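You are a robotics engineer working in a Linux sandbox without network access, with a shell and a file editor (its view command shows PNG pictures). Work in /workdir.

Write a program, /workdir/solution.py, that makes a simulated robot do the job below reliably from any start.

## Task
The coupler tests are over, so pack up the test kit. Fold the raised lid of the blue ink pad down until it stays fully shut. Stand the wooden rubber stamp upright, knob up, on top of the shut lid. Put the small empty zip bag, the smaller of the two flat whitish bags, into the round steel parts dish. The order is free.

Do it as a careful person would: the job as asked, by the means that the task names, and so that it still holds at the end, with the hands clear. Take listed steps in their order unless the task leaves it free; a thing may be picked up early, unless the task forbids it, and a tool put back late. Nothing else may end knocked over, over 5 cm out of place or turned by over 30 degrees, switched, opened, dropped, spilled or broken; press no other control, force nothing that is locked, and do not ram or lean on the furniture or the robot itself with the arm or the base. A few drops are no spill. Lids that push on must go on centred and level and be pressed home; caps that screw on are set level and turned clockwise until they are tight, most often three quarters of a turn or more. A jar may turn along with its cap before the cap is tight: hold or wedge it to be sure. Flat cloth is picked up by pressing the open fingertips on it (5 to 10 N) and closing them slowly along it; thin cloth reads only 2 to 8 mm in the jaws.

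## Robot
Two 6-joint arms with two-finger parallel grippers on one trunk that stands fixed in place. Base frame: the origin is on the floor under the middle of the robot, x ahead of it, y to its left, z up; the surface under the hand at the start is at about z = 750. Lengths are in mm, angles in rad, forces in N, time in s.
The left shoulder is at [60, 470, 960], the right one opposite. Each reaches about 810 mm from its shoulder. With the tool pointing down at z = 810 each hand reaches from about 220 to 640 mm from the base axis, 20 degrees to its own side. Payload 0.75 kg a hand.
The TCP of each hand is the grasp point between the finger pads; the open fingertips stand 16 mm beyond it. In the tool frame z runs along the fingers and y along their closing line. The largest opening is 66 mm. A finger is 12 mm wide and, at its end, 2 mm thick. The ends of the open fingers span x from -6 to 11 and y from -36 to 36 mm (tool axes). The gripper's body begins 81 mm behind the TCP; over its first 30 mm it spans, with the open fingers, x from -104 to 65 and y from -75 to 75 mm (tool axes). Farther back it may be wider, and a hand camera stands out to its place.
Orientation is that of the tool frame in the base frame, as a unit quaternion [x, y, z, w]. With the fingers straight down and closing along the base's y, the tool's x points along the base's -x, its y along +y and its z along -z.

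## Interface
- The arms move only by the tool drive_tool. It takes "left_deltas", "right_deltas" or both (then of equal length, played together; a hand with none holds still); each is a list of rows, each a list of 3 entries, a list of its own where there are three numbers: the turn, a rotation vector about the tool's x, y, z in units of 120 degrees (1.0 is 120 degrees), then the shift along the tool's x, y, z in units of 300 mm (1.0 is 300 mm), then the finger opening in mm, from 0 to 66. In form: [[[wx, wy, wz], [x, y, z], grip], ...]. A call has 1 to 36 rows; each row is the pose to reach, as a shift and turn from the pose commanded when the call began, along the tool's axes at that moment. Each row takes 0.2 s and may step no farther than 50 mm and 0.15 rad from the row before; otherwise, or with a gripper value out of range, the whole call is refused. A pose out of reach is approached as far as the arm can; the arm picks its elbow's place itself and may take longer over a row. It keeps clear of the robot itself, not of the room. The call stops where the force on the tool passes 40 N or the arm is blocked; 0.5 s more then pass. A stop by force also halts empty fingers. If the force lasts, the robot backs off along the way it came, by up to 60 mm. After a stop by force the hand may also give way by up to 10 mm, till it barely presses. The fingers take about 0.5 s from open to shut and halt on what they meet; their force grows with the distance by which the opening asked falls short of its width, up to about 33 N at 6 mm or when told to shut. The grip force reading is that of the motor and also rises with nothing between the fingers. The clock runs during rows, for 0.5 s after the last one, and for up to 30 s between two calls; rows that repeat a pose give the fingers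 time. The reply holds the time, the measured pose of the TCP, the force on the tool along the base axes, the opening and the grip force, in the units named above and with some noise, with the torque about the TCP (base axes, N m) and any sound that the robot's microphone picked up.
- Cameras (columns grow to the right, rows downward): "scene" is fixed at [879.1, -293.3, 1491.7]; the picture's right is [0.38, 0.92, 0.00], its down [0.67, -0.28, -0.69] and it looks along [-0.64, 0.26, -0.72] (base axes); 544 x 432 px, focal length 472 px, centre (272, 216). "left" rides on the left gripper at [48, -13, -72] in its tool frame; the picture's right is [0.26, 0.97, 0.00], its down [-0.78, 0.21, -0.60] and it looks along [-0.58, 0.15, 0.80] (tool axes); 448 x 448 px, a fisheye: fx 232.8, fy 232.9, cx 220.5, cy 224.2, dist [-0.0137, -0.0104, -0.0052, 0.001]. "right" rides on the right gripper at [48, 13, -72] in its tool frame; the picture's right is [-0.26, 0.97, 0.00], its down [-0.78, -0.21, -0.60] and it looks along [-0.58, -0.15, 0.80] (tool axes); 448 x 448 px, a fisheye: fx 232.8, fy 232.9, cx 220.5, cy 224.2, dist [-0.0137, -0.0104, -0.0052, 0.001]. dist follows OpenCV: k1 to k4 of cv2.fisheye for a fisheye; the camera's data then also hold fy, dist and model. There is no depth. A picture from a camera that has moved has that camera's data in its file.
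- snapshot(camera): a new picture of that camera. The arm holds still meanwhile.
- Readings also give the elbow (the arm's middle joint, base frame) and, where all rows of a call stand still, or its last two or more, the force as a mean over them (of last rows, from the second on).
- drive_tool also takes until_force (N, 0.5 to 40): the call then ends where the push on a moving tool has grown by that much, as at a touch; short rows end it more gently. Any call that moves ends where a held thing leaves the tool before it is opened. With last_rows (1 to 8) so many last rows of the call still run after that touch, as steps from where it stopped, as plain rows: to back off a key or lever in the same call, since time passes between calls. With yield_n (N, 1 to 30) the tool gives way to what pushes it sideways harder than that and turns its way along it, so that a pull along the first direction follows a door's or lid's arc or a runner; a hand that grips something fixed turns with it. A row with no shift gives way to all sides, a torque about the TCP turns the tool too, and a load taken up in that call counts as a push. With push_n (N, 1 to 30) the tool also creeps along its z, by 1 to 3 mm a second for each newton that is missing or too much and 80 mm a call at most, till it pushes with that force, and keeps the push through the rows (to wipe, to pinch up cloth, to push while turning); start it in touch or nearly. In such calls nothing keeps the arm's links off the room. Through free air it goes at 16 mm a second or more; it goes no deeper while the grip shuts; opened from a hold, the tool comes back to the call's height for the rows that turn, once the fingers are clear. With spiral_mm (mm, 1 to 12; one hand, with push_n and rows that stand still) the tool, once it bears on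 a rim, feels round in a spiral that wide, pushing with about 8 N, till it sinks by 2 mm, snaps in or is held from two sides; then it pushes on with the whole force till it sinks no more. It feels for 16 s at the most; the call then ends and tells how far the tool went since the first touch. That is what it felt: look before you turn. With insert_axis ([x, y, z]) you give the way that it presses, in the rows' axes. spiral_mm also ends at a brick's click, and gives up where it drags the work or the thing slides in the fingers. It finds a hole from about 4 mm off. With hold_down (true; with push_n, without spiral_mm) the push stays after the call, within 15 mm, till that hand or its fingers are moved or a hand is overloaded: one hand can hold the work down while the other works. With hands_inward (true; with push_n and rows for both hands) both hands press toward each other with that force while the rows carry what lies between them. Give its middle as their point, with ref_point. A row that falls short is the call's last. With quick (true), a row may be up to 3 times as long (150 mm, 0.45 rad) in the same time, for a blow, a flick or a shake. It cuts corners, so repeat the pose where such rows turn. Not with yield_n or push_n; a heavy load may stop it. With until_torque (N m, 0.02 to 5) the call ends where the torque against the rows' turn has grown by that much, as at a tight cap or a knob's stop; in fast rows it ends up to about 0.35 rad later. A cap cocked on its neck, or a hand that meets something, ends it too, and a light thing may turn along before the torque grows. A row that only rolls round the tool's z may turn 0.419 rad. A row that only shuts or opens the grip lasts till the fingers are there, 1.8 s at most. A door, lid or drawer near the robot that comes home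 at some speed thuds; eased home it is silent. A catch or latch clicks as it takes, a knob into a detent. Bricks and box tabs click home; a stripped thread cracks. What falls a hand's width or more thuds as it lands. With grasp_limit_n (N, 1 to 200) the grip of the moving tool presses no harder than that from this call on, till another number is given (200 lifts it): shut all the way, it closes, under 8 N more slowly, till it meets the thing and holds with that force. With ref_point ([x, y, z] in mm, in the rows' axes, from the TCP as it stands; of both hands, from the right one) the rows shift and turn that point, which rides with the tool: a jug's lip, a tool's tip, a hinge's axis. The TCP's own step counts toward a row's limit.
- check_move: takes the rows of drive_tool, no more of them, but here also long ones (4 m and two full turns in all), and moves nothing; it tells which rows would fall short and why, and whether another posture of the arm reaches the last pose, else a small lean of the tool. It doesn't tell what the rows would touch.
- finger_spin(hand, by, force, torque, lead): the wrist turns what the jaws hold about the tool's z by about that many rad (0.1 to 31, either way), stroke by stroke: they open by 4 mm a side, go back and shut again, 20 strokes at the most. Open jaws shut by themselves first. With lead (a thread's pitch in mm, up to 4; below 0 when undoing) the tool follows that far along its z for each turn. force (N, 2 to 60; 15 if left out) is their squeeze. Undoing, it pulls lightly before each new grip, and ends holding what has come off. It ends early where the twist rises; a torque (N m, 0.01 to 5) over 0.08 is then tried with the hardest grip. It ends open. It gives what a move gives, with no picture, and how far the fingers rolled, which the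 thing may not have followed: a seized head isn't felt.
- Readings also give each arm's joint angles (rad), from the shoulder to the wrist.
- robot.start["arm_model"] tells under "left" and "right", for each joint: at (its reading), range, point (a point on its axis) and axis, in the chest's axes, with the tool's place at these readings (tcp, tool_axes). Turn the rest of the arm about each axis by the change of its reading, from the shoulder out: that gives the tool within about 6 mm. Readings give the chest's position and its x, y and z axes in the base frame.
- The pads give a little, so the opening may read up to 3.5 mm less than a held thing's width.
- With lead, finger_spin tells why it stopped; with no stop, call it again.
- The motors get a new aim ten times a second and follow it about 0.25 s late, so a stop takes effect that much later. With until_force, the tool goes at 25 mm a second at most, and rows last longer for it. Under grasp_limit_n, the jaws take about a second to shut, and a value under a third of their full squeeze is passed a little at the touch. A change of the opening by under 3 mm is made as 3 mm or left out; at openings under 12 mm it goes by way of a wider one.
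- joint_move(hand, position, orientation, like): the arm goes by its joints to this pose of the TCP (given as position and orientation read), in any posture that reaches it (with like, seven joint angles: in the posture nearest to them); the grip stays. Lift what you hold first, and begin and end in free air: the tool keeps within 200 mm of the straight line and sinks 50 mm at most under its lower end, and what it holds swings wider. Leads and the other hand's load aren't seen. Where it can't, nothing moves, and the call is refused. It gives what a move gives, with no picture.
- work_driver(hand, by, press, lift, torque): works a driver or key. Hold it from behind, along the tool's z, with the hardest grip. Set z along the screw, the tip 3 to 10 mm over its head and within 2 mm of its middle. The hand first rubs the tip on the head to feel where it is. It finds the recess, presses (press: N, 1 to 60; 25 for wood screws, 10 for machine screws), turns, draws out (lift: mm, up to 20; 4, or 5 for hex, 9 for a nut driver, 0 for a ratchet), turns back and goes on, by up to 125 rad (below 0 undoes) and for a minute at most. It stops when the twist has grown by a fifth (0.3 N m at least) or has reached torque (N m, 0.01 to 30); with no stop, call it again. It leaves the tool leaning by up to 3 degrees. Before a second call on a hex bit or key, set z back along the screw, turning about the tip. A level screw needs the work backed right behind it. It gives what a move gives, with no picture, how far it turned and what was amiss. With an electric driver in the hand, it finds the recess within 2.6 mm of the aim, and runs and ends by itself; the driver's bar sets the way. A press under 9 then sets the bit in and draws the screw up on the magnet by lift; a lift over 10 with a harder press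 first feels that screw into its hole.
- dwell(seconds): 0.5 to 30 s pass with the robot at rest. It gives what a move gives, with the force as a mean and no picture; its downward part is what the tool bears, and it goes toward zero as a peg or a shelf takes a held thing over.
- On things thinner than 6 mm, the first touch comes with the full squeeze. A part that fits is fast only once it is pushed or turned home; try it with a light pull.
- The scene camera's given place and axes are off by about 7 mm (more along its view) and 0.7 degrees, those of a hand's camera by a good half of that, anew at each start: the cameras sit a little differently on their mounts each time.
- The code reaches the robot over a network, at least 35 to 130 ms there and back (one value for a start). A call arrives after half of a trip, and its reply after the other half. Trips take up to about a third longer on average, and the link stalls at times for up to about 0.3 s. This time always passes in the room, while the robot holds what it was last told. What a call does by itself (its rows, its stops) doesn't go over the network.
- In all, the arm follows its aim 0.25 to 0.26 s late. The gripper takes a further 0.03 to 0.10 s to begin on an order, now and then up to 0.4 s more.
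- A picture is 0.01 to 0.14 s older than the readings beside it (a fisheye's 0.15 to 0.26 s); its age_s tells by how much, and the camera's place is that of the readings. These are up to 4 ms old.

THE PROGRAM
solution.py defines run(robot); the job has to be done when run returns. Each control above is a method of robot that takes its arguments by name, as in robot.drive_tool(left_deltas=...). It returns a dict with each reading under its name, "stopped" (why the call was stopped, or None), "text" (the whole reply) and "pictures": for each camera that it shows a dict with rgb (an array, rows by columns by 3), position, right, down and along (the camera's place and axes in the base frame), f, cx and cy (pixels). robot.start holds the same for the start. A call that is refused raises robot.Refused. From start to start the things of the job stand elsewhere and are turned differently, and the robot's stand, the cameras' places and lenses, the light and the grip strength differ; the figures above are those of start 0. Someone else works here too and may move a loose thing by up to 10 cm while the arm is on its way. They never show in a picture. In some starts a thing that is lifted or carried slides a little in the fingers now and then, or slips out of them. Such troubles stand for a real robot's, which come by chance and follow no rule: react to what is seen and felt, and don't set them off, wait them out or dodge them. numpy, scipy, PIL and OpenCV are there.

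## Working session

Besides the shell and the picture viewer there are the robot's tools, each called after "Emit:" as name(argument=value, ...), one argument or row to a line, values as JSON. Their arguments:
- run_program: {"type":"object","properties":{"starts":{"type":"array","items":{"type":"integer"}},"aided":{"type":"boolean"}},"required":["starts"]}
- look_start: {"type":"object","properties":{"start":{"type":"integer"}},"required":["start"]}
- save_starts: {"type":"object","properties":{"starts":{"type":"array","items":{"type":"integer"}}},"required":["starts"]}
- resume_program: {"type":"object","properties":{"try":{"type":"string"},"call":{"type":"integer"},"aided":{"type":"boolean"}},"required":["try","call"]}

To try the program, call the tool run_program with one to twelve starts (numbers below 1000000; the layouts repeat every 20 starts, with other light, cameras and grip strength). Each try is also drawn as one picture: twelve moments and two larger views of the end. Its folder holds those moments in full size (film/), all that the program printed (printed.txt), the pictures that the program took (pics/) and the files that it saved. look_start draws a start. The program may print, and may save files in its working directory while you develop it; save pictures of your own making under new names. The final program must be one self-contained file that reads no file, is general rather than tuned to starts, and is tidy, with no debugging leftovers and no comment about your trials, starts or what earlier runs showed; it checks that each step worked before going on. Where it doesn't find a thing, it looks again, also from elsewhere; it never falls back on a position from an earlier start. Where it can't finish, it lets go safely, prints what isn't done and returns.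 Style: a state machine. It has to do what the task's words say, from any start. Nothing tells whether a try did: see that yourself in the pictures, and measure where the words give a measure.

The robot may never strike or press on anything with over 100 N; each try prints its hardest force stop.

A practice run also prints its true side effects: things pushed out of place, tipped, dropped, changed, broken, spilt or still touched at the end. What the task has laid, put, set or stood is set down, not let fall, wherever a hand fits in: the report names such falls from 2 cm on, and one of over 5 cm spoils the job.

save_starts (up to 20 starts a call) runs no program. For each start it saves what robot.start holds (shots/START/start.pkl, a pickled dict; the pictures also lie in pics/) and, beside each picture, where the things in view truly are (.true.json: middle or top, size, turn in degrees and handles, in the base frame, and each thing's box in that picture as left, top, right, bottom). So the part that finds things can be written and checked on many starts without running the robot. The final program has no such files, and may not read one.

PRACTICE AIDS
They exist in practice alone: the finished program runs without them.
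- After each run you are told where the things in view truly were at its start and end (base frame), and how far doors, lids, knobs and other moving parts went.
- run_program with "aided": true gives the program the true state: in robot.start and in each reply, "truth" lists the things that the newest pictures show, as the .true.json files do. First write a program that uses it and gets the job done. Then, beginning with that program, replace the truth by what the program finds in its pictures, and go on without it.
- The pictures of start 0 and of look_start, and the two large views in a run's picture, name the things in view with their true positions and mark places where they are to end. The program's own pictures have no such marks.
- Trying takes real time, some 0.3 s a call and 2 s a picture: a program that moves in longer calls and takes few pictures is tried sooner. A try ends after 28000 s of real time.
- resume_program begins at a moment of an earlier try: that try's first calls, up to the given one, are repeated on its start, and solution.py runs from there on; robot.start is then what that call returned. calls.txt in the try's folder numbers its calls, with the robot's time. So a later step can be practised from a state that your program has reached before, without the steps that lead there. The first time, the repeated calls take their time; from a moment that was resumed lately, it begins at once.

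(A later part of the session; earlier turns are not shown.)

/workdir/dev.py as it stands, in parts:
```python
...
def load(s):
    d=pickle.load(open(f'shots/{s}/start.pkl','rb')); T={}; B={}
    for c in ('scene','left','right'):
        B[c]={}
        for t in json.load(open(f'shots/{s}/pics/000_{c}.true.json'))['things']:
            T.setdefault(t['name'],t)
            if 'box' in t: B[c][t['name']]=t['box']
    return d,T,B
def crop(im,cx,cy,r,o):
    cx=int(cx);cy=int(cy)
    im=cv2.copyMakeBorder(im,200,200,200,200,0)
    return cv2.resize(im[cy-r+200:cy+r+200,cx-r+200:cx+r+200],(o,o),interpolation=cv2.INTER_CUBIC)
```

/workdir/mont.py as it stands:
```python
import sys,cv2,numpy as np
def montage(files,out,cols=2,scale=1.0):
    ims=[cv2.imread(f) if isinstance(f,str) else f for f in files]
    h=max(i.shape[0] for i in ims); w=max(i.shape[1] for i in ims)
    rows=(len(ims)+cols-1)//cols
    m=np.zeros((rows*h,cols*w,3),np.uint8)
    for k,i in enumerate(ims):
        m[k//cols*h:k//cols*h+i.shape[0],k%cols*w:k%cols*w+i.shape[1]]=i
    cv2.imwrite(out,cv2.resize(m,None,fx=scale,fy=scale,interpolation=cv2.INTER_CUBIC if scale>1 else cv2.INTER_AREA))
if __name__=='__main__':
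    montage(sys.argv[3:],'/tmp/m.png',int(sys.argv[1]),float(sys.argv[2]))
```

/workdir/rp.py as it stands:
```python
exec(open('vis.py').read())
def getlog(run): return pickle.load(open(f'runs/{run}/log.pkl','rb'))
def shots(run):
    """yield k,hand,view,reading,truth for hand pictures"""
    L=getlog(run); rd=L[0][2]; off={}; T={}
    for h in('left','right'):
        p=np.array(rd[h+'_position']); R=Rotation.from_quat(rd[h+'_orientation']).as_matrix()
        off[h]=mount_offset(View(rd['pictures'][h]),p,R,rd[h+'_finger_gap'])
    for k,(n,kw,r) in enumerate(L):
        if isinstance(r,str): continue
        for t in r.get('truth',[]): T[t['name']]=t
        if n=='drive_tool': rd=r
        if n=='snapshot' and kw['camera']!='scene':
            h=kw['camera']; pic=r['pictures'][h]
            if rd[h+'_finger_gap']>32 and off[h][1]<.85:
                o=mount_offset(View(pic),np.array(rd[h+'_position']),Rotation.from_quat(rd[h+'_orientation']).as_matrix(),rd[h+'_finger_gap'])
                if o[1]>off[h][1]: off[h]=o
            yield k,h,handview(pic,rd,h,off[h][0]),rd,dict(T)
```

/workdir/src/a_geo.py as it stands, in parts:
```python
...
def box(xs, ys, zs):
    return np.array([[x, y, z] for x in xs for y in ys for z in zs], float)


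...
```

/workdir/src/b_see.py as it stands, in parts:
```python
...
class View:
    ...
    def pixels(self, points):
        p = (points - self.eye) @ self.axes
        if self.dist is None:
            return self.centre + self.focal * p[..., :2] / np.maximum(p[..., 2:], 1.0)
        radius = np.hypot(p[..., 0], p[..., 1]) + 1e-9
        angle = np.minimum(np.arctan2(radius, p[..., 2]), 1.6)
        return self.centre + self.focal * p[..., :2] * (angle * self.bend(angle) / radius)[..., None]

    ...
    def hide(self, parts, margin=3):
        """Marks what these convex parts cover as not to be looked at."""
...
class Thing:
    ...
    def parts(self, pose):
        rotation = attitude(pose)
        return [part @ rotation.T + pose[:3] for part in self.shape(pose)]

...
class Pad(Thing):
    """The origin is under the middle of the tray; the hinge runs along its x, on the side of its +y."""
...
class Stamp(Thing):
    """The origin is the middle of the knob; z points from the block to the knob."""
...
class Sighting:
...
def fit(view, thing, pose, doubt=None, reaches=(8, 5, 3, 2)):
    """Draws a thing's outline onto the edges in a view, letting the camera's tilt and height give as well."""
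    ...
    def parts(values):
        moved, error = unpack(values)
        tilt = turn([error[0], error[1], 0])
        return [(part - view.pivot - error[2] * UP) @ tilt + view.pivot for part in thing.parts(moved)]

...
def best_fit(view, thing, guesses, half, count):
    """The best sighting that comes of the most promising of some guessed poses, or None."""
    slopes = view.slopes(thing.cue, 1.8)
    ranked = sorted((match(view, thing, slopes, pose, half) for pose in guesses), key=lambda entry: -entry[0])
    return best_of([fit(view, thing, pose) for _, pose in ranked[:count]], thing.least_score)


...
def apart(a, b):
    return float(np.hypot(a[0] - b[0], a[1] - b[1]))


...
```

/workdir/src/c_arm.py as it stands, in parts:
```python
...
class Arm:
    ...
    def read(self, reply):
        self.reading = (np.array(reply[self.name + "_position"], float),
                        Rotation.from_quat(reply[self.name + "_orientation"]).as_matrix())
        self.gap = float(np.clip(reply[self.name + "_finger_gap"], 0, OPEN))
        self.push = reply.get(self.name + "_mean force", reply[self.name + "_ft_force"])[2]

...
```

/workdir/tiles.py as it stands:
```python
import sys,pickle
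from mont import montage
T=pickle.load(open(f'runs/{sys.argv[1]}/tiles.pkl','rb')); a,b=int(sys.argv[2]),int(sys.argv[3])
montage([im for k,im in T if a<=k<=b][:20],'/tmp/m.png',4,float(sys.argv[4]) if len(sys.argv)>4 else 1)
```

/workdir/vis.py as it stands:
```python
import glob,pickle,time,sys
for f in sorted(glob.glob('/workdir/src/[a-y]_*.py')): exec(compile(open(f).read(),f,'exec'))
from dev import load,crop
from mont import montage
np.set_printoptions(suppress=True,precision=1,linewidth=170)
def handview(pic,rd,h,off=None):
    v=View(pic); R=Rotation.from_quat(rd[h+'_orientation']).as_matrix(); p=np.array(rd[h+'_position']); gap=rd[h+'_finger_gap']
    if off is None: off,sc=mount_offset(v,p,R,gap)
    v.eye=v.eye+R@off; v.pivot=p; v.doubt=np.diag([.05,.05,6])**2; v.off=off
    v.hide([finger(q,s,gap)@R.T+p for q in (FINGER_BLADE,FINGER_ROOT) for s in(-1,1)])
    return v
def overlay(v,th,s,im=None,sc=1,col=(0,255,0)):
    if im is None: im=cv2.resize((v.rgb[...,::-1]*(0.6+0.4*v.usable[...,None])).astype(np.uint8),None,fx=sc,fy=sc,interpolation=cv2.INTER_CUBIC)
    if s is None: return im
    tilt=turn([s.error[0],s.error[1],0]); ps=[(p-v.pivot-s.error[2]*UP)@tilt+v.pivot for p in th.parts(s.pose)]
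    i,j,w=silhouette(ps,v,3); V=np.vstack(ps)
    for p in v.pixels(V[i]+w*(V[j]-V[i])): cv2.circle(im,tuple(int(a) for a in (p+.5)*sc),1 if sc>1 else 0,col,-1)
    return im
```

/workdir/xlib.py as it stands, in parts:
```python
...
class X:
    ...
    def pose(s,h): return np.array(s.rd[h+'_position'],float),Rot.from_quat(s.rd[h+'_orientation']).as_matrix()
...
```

```bash
cd /workdir && grep -v '^[0-9]*     ' runs/011_start5/out.txt | grep -v 'choose\|== search' | cut -c1-140 | head -90; python3 tiles.py 011_start5 0 90 0.9
```

```text
0 == survey right
0  > ink pad search 0.96 [268.4  74.8 750. ] [190.1   0.    0.  109.6] err [ 0.  -0.2  0.1]
0  > ink pad search 0.83 [276.5  80.1 750. ] [190.5   0.    0.  110.5] err [ 1.4 -0.7 -3.8]
0  > ink pad search 0.86 [292.   78.8 750. ] [186.6   0.    0.  121.1] err [-2.5 -1.7 -2.6]
0  > rubber stamp search none
0  > rubber stamp search none
0  > rubber stamp search 0.81 [339.8  14.6 814. ] [160.2   0.    0.    0. ] err [ 1.6 -0.5 -1.8]
0  > steel dish search 0.91 [ 339.7 -291.1  791. ] [0. 0. 0. 0.] err [ 1.1 -0.9 10.3]
0  > steel dish search none
0  > steel dish search 0.91 [ 318.8 -299.8  791. ] [0. 0. 0. 0.] err [-1.   1.8  0.8]
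0  > zip bag search 0.54 [ 648.  -139.5  753. ] [12.  0.  0.  0.] err [0. 0. 0.]
0 == reach_lid right
3  > ink pad refind 0.86 [278.9  69.2 750. ] [190.6   0.    0.  108.7] err [-2.4 -1.7 -1.4]
3  > rubber stamp search none
3  > rubber stamp refind none
5  > ink pad refind 0.86 [275.1  71.3 750. ] [190.6   0.    0.  108.7] err [ 1.6  0.7 -1.3]
9  > ink pad search 0.78 [276.5  74.1 750. ] [190.3   0.    0.  111. ] err [ 0.6 -1.1  0.2]
9  > ink pad refind 0.78 [276.5  74.1 750. ] [190.3   0.    0.  111. ] err [ 0.6 -1.1  0.2]
9 == fold_lid left
15  > ink pad search 0.79 [276.6  73.3 750. ] [190.6   0.    0.   99.1] err [-0.5  0.6  0.7]
15  > ink pad refind 0.79 [276.6  73.3 750. ] [190.6   0.    0.   99.1] err [-0.5  0.6  0.7]
20  > ink pad search 0.79 [277.   73.2 750. ] [190.5   0.    0.   80.3] err [-0.3 -0.  -0.4]
20  > ink pad refind 0.79 [277.   73.2 750. ] [190.5   0.    0.   80.3] err [-0.3 -0.  -0.4]
25  > ink pad search 0.79 [277.6  74.7 750. ] [190.2   0.    0.   58. ] err [ 0.5 -0.1 -0.2]
25  > ink pad refind 0.79 [277.6  74.7 750. ] [190.2   0.    0.   58. ] err [ 0.5 -0.1 -0.2]
30  > ink pad refind 0.86 [276.5  75.3 750. ] [190.1   0.    0.   34.7] err [ 0.6  0.8 -0.7]
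37 == press_lid left
43  > ink pad refind 0.87 [275.   75.4 750. ] [190.7   0.    0.    1.5] err [-0.5  0.8 -0.6]
43 == reach_stamp left
46  > rubber stamp refind 0.95 [334.  -2. 814.] [165.9   0.    0.    0. ] err [ 0.7 -1.4  3.9]
48  > rubber stamp refind 0.95 [333.7  -1.3 814. ] [165.9   0.    0.    0. ] err [ 0.6 -0.2 -1.8]
50  > rubber stamp search 0.57 [332.8  -2.4 814. ] [166.   0.   0.   0.] err [0.4 0.8 0.6]
50  > rubber stamp refind 0.57 [332.8  -2.4 814. ] [166.   0.   0.   0.] err [0.4 0.8 0.6]
50 == grip_stamp left
53 == carry_stamp left
56  > held 0.7 [276.8  77.  844.4] [164.2   1.5   2.    0. ] moved [ 1.1 -0.3 -2.9] [-0.7  2.8  3. ]
56  > ink pad refind 0.85 [269.4  71.  750. ] [190.8   0.    0.    0. ] err [-5.4  4.3 -2.2]
56 == set_stamp left
59  > held 0.74 [270.4  69.5 841.9] [163.8  -0.7  -0.6   0. ] moved [ 0.5 -0.3  0.2] [ 0.5 -0.6 -0.7]
59  > ink pad refind 0.85 [269.7  71.9 750. ] [190.6   0.    0.    0. ] err [-0.3 -0.2  1.7]
71 == check_stamp left
72  > rubber stamp refind 0.93 [270.8  75.9 832. ] [163.1   0.    0.    0. ] err [ 5.2 -2.4  0.1]
72  > ink pad search 0.65 [273.6  75.8 750. ] [10.4  0.   0.   0. ] err [-0.1  0.5 -1.8]
72  > ink pad refind 0.65 [273.6  75.8 750. ] [10.4  0.   0.   0. ] err [-0.1  0.5 -1.8]
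75  > zip bag search 0.65 [ 648.  -139.5  753. ] [12.  0.  0.  0.] err [0. 0. 0.]
75 == reach_bag right
77  > zip bag refind 0.8 [ 661.5 -153.   753. ] [6. 0. 0. 0.] err [0. 0. 0.]
79  > level [-1.7 -1.1 -0.7]
79  > zip bag refind 0.79 [ 664.5 -154.5  753. ] [6. 0. 0. 0.] err [0. 0. 0.]
81  > level [-0.2 -0.3 -0.8]
81  > zip bag refind 0.71 [ 663. -153.  753.] [6. 0. 0. 0.] err [0. 0. 0.]
81 == pinch_bag right
98 == carry_bag right
100  > steel dish refind 0.87 [ 333.4 -294.   791. ] [0. 0. 0. 0.] err [3.7 1.6 1.7]
102  > steel dish refind 0.84 [ 334.2 -295.1  791. ] [0. 0. 0. 0.] err [-0.2 -0.4  0.5]
102 == drop_bag right
104  > steel dish refind 0.72 [ 334.7 -297.   791. ] [0. 0. 0. 0.] err [ 0.2 -0.2  0.1]
109 == check_bag right
110  > steel dish refind 0.85 [ 334.7 -297.6  791. ] [0. 0. 0. 0.] err [-1.7  0.5 -1.4]
110  > zip bag find_stripe 0.62 [ 330.5 -297.4  764. ] [0. 0. 0. 0.] err [0. 0. 0.]
110 == review right
113 == check_stamp left
114  > rubber stamp refind 0.97 [272.3  76.2 832. ] [163.3   0.    0.    0. ] err [ 0.4 -1.2  3.4]
114  > ink pad search none
114  > ink pad refind none
114 !! the ink pad is not in sight
114 == recover left
116  > ink pad search 0.86 [266.5  69.5 750. ] [9.6 0.  0.  0. ] err [-0.7 -0.  -1.8]
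116 == reach_stamp right
118  > rubber stamp refind 0.95 [272.2  75.6 832. ] [163.   0.   0.   0.] err [-0.3  0.   0.8]
120  > rubber stamp refind 0.95 [272.4  75.5 832. ] [163.1   0.    0.    0. ] err [ 0.3 -0.3 -1.8]
122  > rubber stamp search none
122  > rubber stamp refind none
122 !! the rubber stamp is not in sight
122 == recover left
123 == reach_stamp left
125  > rubber stamp refind 0.96 [272.   75.9 832. ] [163.3   0.    0.    0. ] err [-0.2  0.4  0.9]
127  > rubber stamp refind 0.94 [272.4  75.6 832. ] [163.5   0.    0.    0. ] err [ 0.2 -0.3 -0.8]
129  > rubber stamp search none
129  > rubber stamp refind none
129 !! the rubber stamp is not in sight
129 == recover left
130 == reach_stamp left
132  > rubber stamp refind 0.96 [271.9  75.9 832. ] [163.2   0.    0.    0. ] err [-0.2  0.3  0.4]
134  > rubber stamp refind 0.95 [272.2  75.7 832. ] [163.2   0.    0.    0. ] err [ 0.3 -0.3 -0.9]
136  > rubber stamp search none
136  > rubber stamp refind none
136 !! the rubber stamp is not in sight
136 == recover left
137 == reach_stamp left
```

View /tmp/m.png

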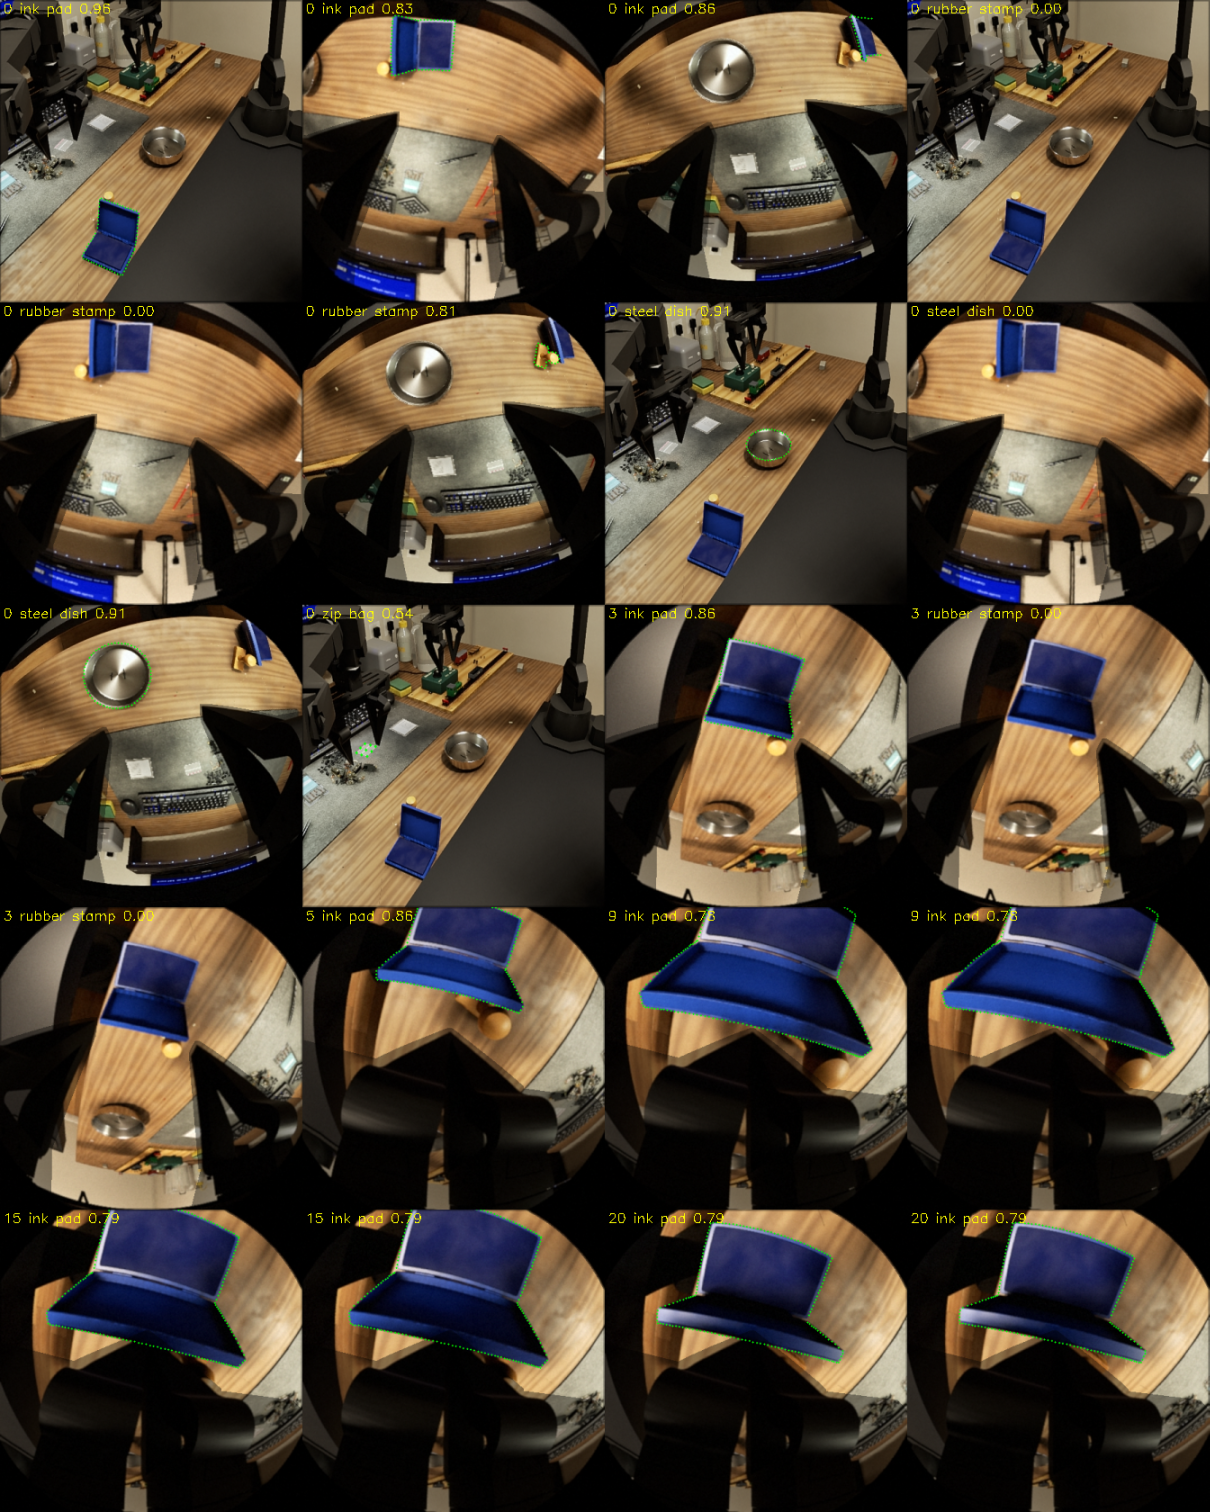

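```bash
cd /workdir && cat > tiles.py <<'E'
import sys,pickle
from mont import montage
# usage: tiles.py run:k,k,k run:a-b ...
ims=[]
for spec in sys.argv[1:]:
    run,ks=spec.split(':'); T=pickle.load(open(f'runs/{run}/tiles.pkl','rb')); U={}
    for k,im in T: U[k]=im
    for q in ks.split(','):
        a,b=(q.split('-')*2)[:2]; ims+=[U[k] for k in sorted(U) if int(a)<=k<=int(b)]
montage(ims[:16],'/tmp/m.png',4,1)
E
python3 tiles.py 011_start5:43,48,50,56,59,72,114,122
```

```text
(no output)
```

View /tmp/m.png

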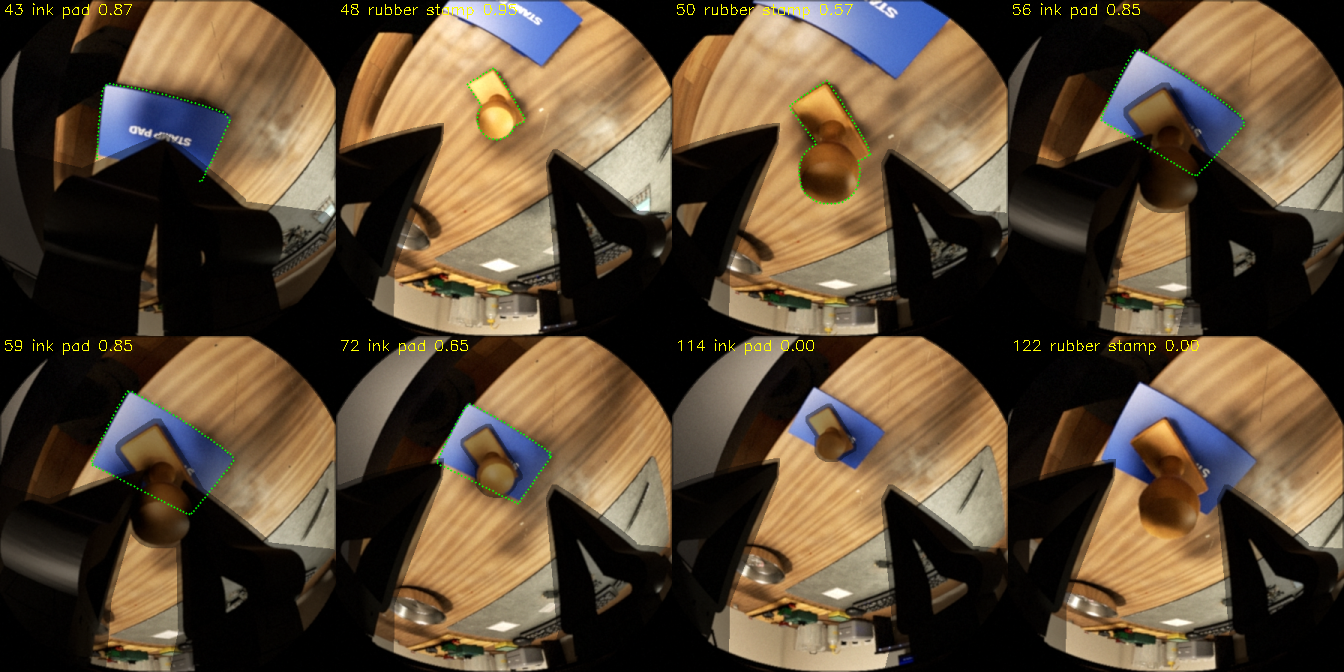

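```bash
cd /workdir && cat > t20.py <<'E'
exec(open('rp.py').read())
from multiprocessing import Pool
D=[]
for run in('010_start0','011_start1','011_start5','011_start9','011_start13','010_start15'):
    n=0
    for k,h,v,rd,T in shots(run):
        t=T['ink pad']; p=np.array(rd[h+'_position']); lid=np.radians(T['ink pad lid']['now']); s=T['rubber stamp']
        if apart(p,t['centre'])>100 or k>120: continue
        pad=Pad(); pad.shut=True; pad.least_score=.3; pose=np.r_[t['centre'][:2],750,np.radians(t['yaw']),0,0,lid]
        if apart(s['centre'],t['centre'])<40:
            st=Stamp(); R=Rotation.from_quat(rd[h+'_orientation']).as_matrix()
            q=np.r_[p+R@[2.5,0,-6],np.radians(s['yaw']),0,0,0] if rd[h+'_finger_gap']<30 else best_fit(v,st,[np.r_[s['centre'][:2],832,np.radians(s['yaw']),0,0,0]],20.,1)
            if q is None: continue
            v.hide(st.parts(q if isinstance(q,np.ndarray) else q.pose),9)
        r=best_fit(v,pad,[pose],20.,1)
        if r: D.append((run,k,v,r))
print(len(D))
def make(q):
    pad=Pad(); pad.shut=True
    pad.tray=box((-q[0],q[0]),(q[1],q[2]),(0,q[3])); pad.lid=box((-q[4],q[4]),(-q[5],q[6]),(q[7],q[8])); pad.hinge=np.array([0,q[9],q[10]]); return pad
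def fits(q): pad=make(q); return [fit(v,pad,s.pose,reaches=(6,3,2)) for _,_,v,s in D]
def cost(q): return np.mean([r.score for r in fits(q)])
q=np.array([54.7,-35.3,35,9,54.3,70.5,0,0,8,36,9]); q0=q.copy(); best=cost(q); print(best)
with Pool(2) as P:
  for step in(1,.5,.5):
    for i in range(len(q)):
        c=[q+np.eye(len(q))[i]*d*step for d in(-1,1)]; r=P.map(cost,c)
        if max(r)>best+.0005: best=max(r); q=c[int(np.argmax(r))]
    print(step,round(best,3),q,flush=True)
for (run,k,v,s),a,b in zip(D,fits(q0),fits(q)): print(run[4:],k,int(np.degrees(s.pose[6])),round(a.score,2),a.error*[57,57,1],round(b.score,2),b.error*[57,57,1])
pickle.dump(D,open('/tmp/D.pkl','wb'))
E
time OMP_NUM_THREADS=1 python3 t20.py
```

```text
87
0.7188229305324454
1 0.738 [ 54.7 -35.3  36.    9.   55.3  69.5   0.    0.    8.   36.    9. ]
0.5 0.738 [ 54.7 -35.3  36.    9.   55.3  69.5   0.    0.    8.   36.    9. ]
0.5 0.738 [ 54.7 -35.3  36.    9.   55.3  69.5   0.    0.    8.   36.    9. ]
start0 3 110 0.96 [ 1.2  2.9 -2. ] 0.67 [ 2.1  8.4 -3.7]
start0 5 110 0.95 [ 0.9  3.3 -2.5] 0.96 [ 1.2  2.8 -1.2]
start0 7 110 0.94 [ 1.3  3.1 -2. ] 0.93 [ 1.3  3.1 -1.9]
start0 13 98 0.95 [ 1.4  3.  -2.5] 0.94 [ 1.4  2.6 -2.1]
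start0 18 80 0.91 [ 1.7  2.2 -2. ] 0.9 [ 1.9  1.9 -1.8]
start0 23 54 0.94 [ 1.6  2.9 -2.6] 0.96 [ 1.8  3.1 -2. ]
start0 28 35 0.89 [ 1.5  3.  -2.8] 0.94 [ 1.4  3.4 -1.9]
start0 41 0 0.92 [ 0.7  2.4 -2.8] 0.94 [ 0.1  2.3 -0.2]
start0 54 0 0.9 [ 3.  -0.2 -0.9] 0.97 [ 3.3 -0.4 -1.3]
start0 56 0 0.78 [1.8 3.  0.1] 0.91 [ 2.8  0.2 -1.4]
start0 73 0 0.0 [0. 0. 0.] 0.25 [-1.4 -0.6  1.8]
start0 76 0 0.7 [ 7.3  0.4 -6. ] 0.77 [ 4.7  1.7 -2.3]
start0 78 0 0.48 [2.  1.6 4. ] 0.48 [2.  1.1 3.8]
start0 80 0 0.89 [ 3.9  0.3 -1.1] 0.69 [ 3.1 -1.  -0.3]
start0 89 0 0.88 [2.5 0.5 1.2] 0.87 [2.8 0.  0.7]
start0 91 0 0.91 [ 3.6 -1.6 -1. ] 0.9 [3.1 0.6 0. ]
start0 108 0 0.57 [2.8 3.  2.2] 0.57 [2.9 2.  1.7]
start0 111 0 0.91 [ 3.8 -1.2 -0.2] 0.88 [3.2 0.5 1.1]
start1 3 110 0.96 [-2.5  0.8  2.1] 0.95 [-4.4  0.5  3.3]
start1 5 110 0.95 [-2.1  1.4  3.5] 0.96 [-2.5  1.2  4.7]
start1 9 110 0.85 [-3.   0.5  5.1] 0.87 [-3.   0.7  5.3]
start1 15 97 0.94 [-2.7  0.3  4.8] 0.94 [-3.3  0.4  5.2]
start1 20 77 0.88 [-3.   0.3  4.1] 0.88 [-3.4  0.   4.3]
start1 25 51 0.91 [-2.3  0.3  3.8] 0.94 [-2.2  0.1  4.2]
start1 30 26 0.79 [-2.6  1.8  5.3] 0.83 [-2.2  2.   6.2]
start1 42 0 0.83 [-2.9  0.8  2.5] 0.8 [-2.9  0.7  4.8]
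start1 56 0 0.4 [-1.4  2.1  6.5] 0.4 [-1.2  2.   4.5]
start1 58 0 0.42 [-0.9  1.7  5.1] 0.43 [-2.   1.1  3.9]
start1 73 0 0.44 [0.9 2.5 4.8] 0.46 [-0.7  2.3  3.6]
start1 118 0 0.88 [-2.8 -1.4  5.9] 0.89 [-3.1  0.9  3.6]
start5 3 110 0.86 [-0.7 -1.4 -1.2] 0.83 [-2.6 -1.8 -0.2]
start5 5 110 0.86 [ 0.4 -0.8 -4.4] 0.86 [-0.1 -1.  -3.2]
start5 9 110 0.78 [-0.6 -2.5 -2.2] 0.78 [-0.6 -2.6 -2.2]
start5 15 100 0.78 [ 0.1 -1.3 -2.4] 0.79 [-0.5 -1.6 -2. ]
start5 20 81 0.77 [-0.  -1.2 -2.5] 0.77 [-0.4 -1.3 -2.1]
start5 25 58 0.78 [ 0.3 -1.3 -2.3] 0.77 [ 0.4 -1.4 -1.8]
start5 30 35 0.86 [ 0.6 -0.4 -2.9] 0.85 [ 1.   0.  -2.1]
start5 43 0 0.89 [-2.5  1.5 -5.1] 0.87 [-2.6  1.6 -2.7]
start5 46 0 0.49 [ 0.9 -2.1  5. ] 0.48 [ 1.3 -1.9  2.1]
start5 50 0 0.55 [-0.9  0.6  3.1] 0.56 [-1.   0.6  3.9]
start5 56 0 0.75 [-3.8 -0.5  0.7] 0.66 [-2.  -0.2  1.7]
start5 59 0 0.76 [-4.7  2.5 -1.8] 0.82 [-3.4  1.4 -0.3]
start5 72 0 0.52 [ 1.2 -1.4  4.8] 0.51 [ 2.6 -1.1  5. ]
start5 114 0 0.0 [0. 0. 0.] 0.0 [0. 0. 0.]
start5 118 0 0.0 [0. 0. 0.] 0.0 [0. 0. 0.]
start5 120 0 0.0 [0. 0. 0.] 0.0 [0. 0. 0.]
start9 3 110 0.86 [ 1.1 -1.3 -3.4] 0.87 [-0.9 -1.4 -2.4]
start9 5 110 0.78 [-0.  -1.  -3.3] 0.77 [-0.7 -0.7 -2.3]
start9 7 110 0.7 [ 0.1 -0.5 -1.4] 0.61 [ 0.4 -0.2 -1.6]
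start9 13 100 0.72 [-0.2 -0.8 -2. ] 0.72 [-0.6 -1.  -1.4]
start9 18 79 0.71 [-0.8 -1.4 -1. ] 0.73 [-0.9 -0.9 -1.5]
start9 23 58 0.79 [-0.2 -1.2 -1.6] 0.77 [-0.2 -0.6 -1.7]
start9 29 29 0.84 [ 0.7 -1.  -2. ] 0.82 [ 1.4  0.3 -2.5]
start9 41 0 0.93 [-1.6  1.  -6.6] 0.92 [-1.4  1.1 -4.5]
start9 55 0 0.0 [0. 0. 0.] 0.34 [2.3 0.5 0.1]
start9 57 0 0.62 [ 3.   3.2 -0.3] 0.61 [1.3 0.8 0. ]
start9 70 0 0.0 [0. 0. 0.] 0.3 [ 0.6 -0.6  1.6]
start9 107 0 0.29 [ 1.2 -5.   4.4] 0.35 [ 0.4 -4.7  2.4]
start13 3 110 0.44 [2.  4.5 1.2] 0.81 [ 2.   4.7 -0.8]
start13 5 110 0.98 [ 0.8  4.4 -1.4] 0.97 [ 1.5  4.2 -0. ]
start13 7 110 0.95 [ 1.1  4.1 -0.2] 0.93 [ 1.1  4.1 -0. ]
start13 13 99 0.94 [ 1.3  4.1 -1. ] 0.91 [ 1.7  3.7 -0.6]
start13 18 80 0.88 [ 1.9  3.7 -0.6] 0.85 [ 2.3  3.6 -0.2]
start13 23 55 0.94 [ 1.6  4.1 -0.3] 0.93 [1.6 4.3 0.2]
start13 28 32 0.78 [ 0.8  3.6 -0.2] 0.84 [0.3 3.7 0.9]
start13 42 0 0.93 [ 2.1  2.3 -0.8] 0.93 [1.8 1.7 1.7]
start13 59 0 0.8 [ 1.9 -1.5  4.4] 0.8 [ 1.8 -1.2  7. ]
start13 61 0 0.74 [4.5 2.2 4.6] 0.73 [4.  1.5 6.9]
start13 77 0 0.89 [2.9 0.5 3.5] 0.88 [ 2.8 -0.1  6.1]
start13 117 0 0.78 [0.6 2.5 6.3] 0.87 [ 0.8  5.3 -0.2]
start15 3 110 0.95 [ 0.8 -0.7 -4.6] 0.94 [-1.  -0.8 -3.9]
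start15 5 110 0.93 [ 0.3 -0.7 -4.6] 0.92 [-0.3 -1.4 -4.3]
start15 13 99 0.85 [-1.1 -0.4 -0.9] 0.84 [-1.9 -0.9 -0.2]
start15 18 80 0.88 [-0.8 -0.6 -3. ] 0.85 [-1.8 -1.1 -1.3]
start15 23 55 0.89 [ 0.4 -0.5 -3.5] 0.88 [ 0.5 -1.4 -4.4]
start15 28 33 0.9 [ 0.6 -0.3 -3.4] 0.89 [ 1.1 -1.7 -4.9]
start15 41 0 0.96 [-0.3 -1.5 -5.9] 0.85 [-0.3 -1.3 -3.7]
start15 44 0 0.2 [-0.1 -0.2 -2.2] 0.27 [ 1.9 -0.  -5. ]
start15 46 0 0.39 [  7.8   2.1 -13.6] 0.57 [ 5.9  2.5 -9.4]
start15 48 0 0.61 [ 0.3 -0.4  0.5] 0.61 [-0.1 -0.7  0.1]
start15 54 0 0.75 [-1.   2.4 -3.1] 0.73 [-0.1  1.1 -1.7]
start15 56 0 0.63 [-0.4  2.2 -2.7] 0.83 [-0.   1.3 -1.7]
start15 76 0 0.55 [ 0.6 -0.5  1.3] 0.53 [ 2.6 -0.8  1.6]
start15 114 0 0.29 [ 0.1 -0.9  1.4] 0.51 [2.1 0.1 2.4]
start15 116 0 0.27 [ 0.1 -0.4  0.5] 0.44 [2.1 0.6 2.9]
start15 118 0 0.86 [ 0.   1.  -5.1] 0.96 [ 0.9  3.1 -1.6]
start15 120 0 0.95 [-0.4  2.6 -3.3] 0.96 [ 0.3  0.7 -2. ]
real	1m53.325s
user	3m22.216s
sys	0m1.794s
```

```bash
cd /workdir && cat > t21.py <<'E'
exec(open('rp.py').read())
ims=[]
for run,ks in(('011_start5',(56,114,122)),('011_start9',(55,107)),('011_start1',(56,))):
  for k,h,v,rd,T in shots(run):
    if k not in ks: continue
    t=T['ink pad']; c=v.pixels(np.array(t['centre'])+[0,0,20]); r=70 if k>100 and k<120 else 115
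    g=v.rgb.astype(np.uint8)[...,::-1]; cue=np.clip(128+v.cues['cold']*14,0,255).astype(np.uint8)
    ims+=[crop(g,c[0],c[1],r,380),crop(cv2.cvtColor(cue,8),c[0],c[1],r,380)]
montage(ims,'/tmp/m.png',4,1)
E
python3 t21.py
```

```text
(no output)
```

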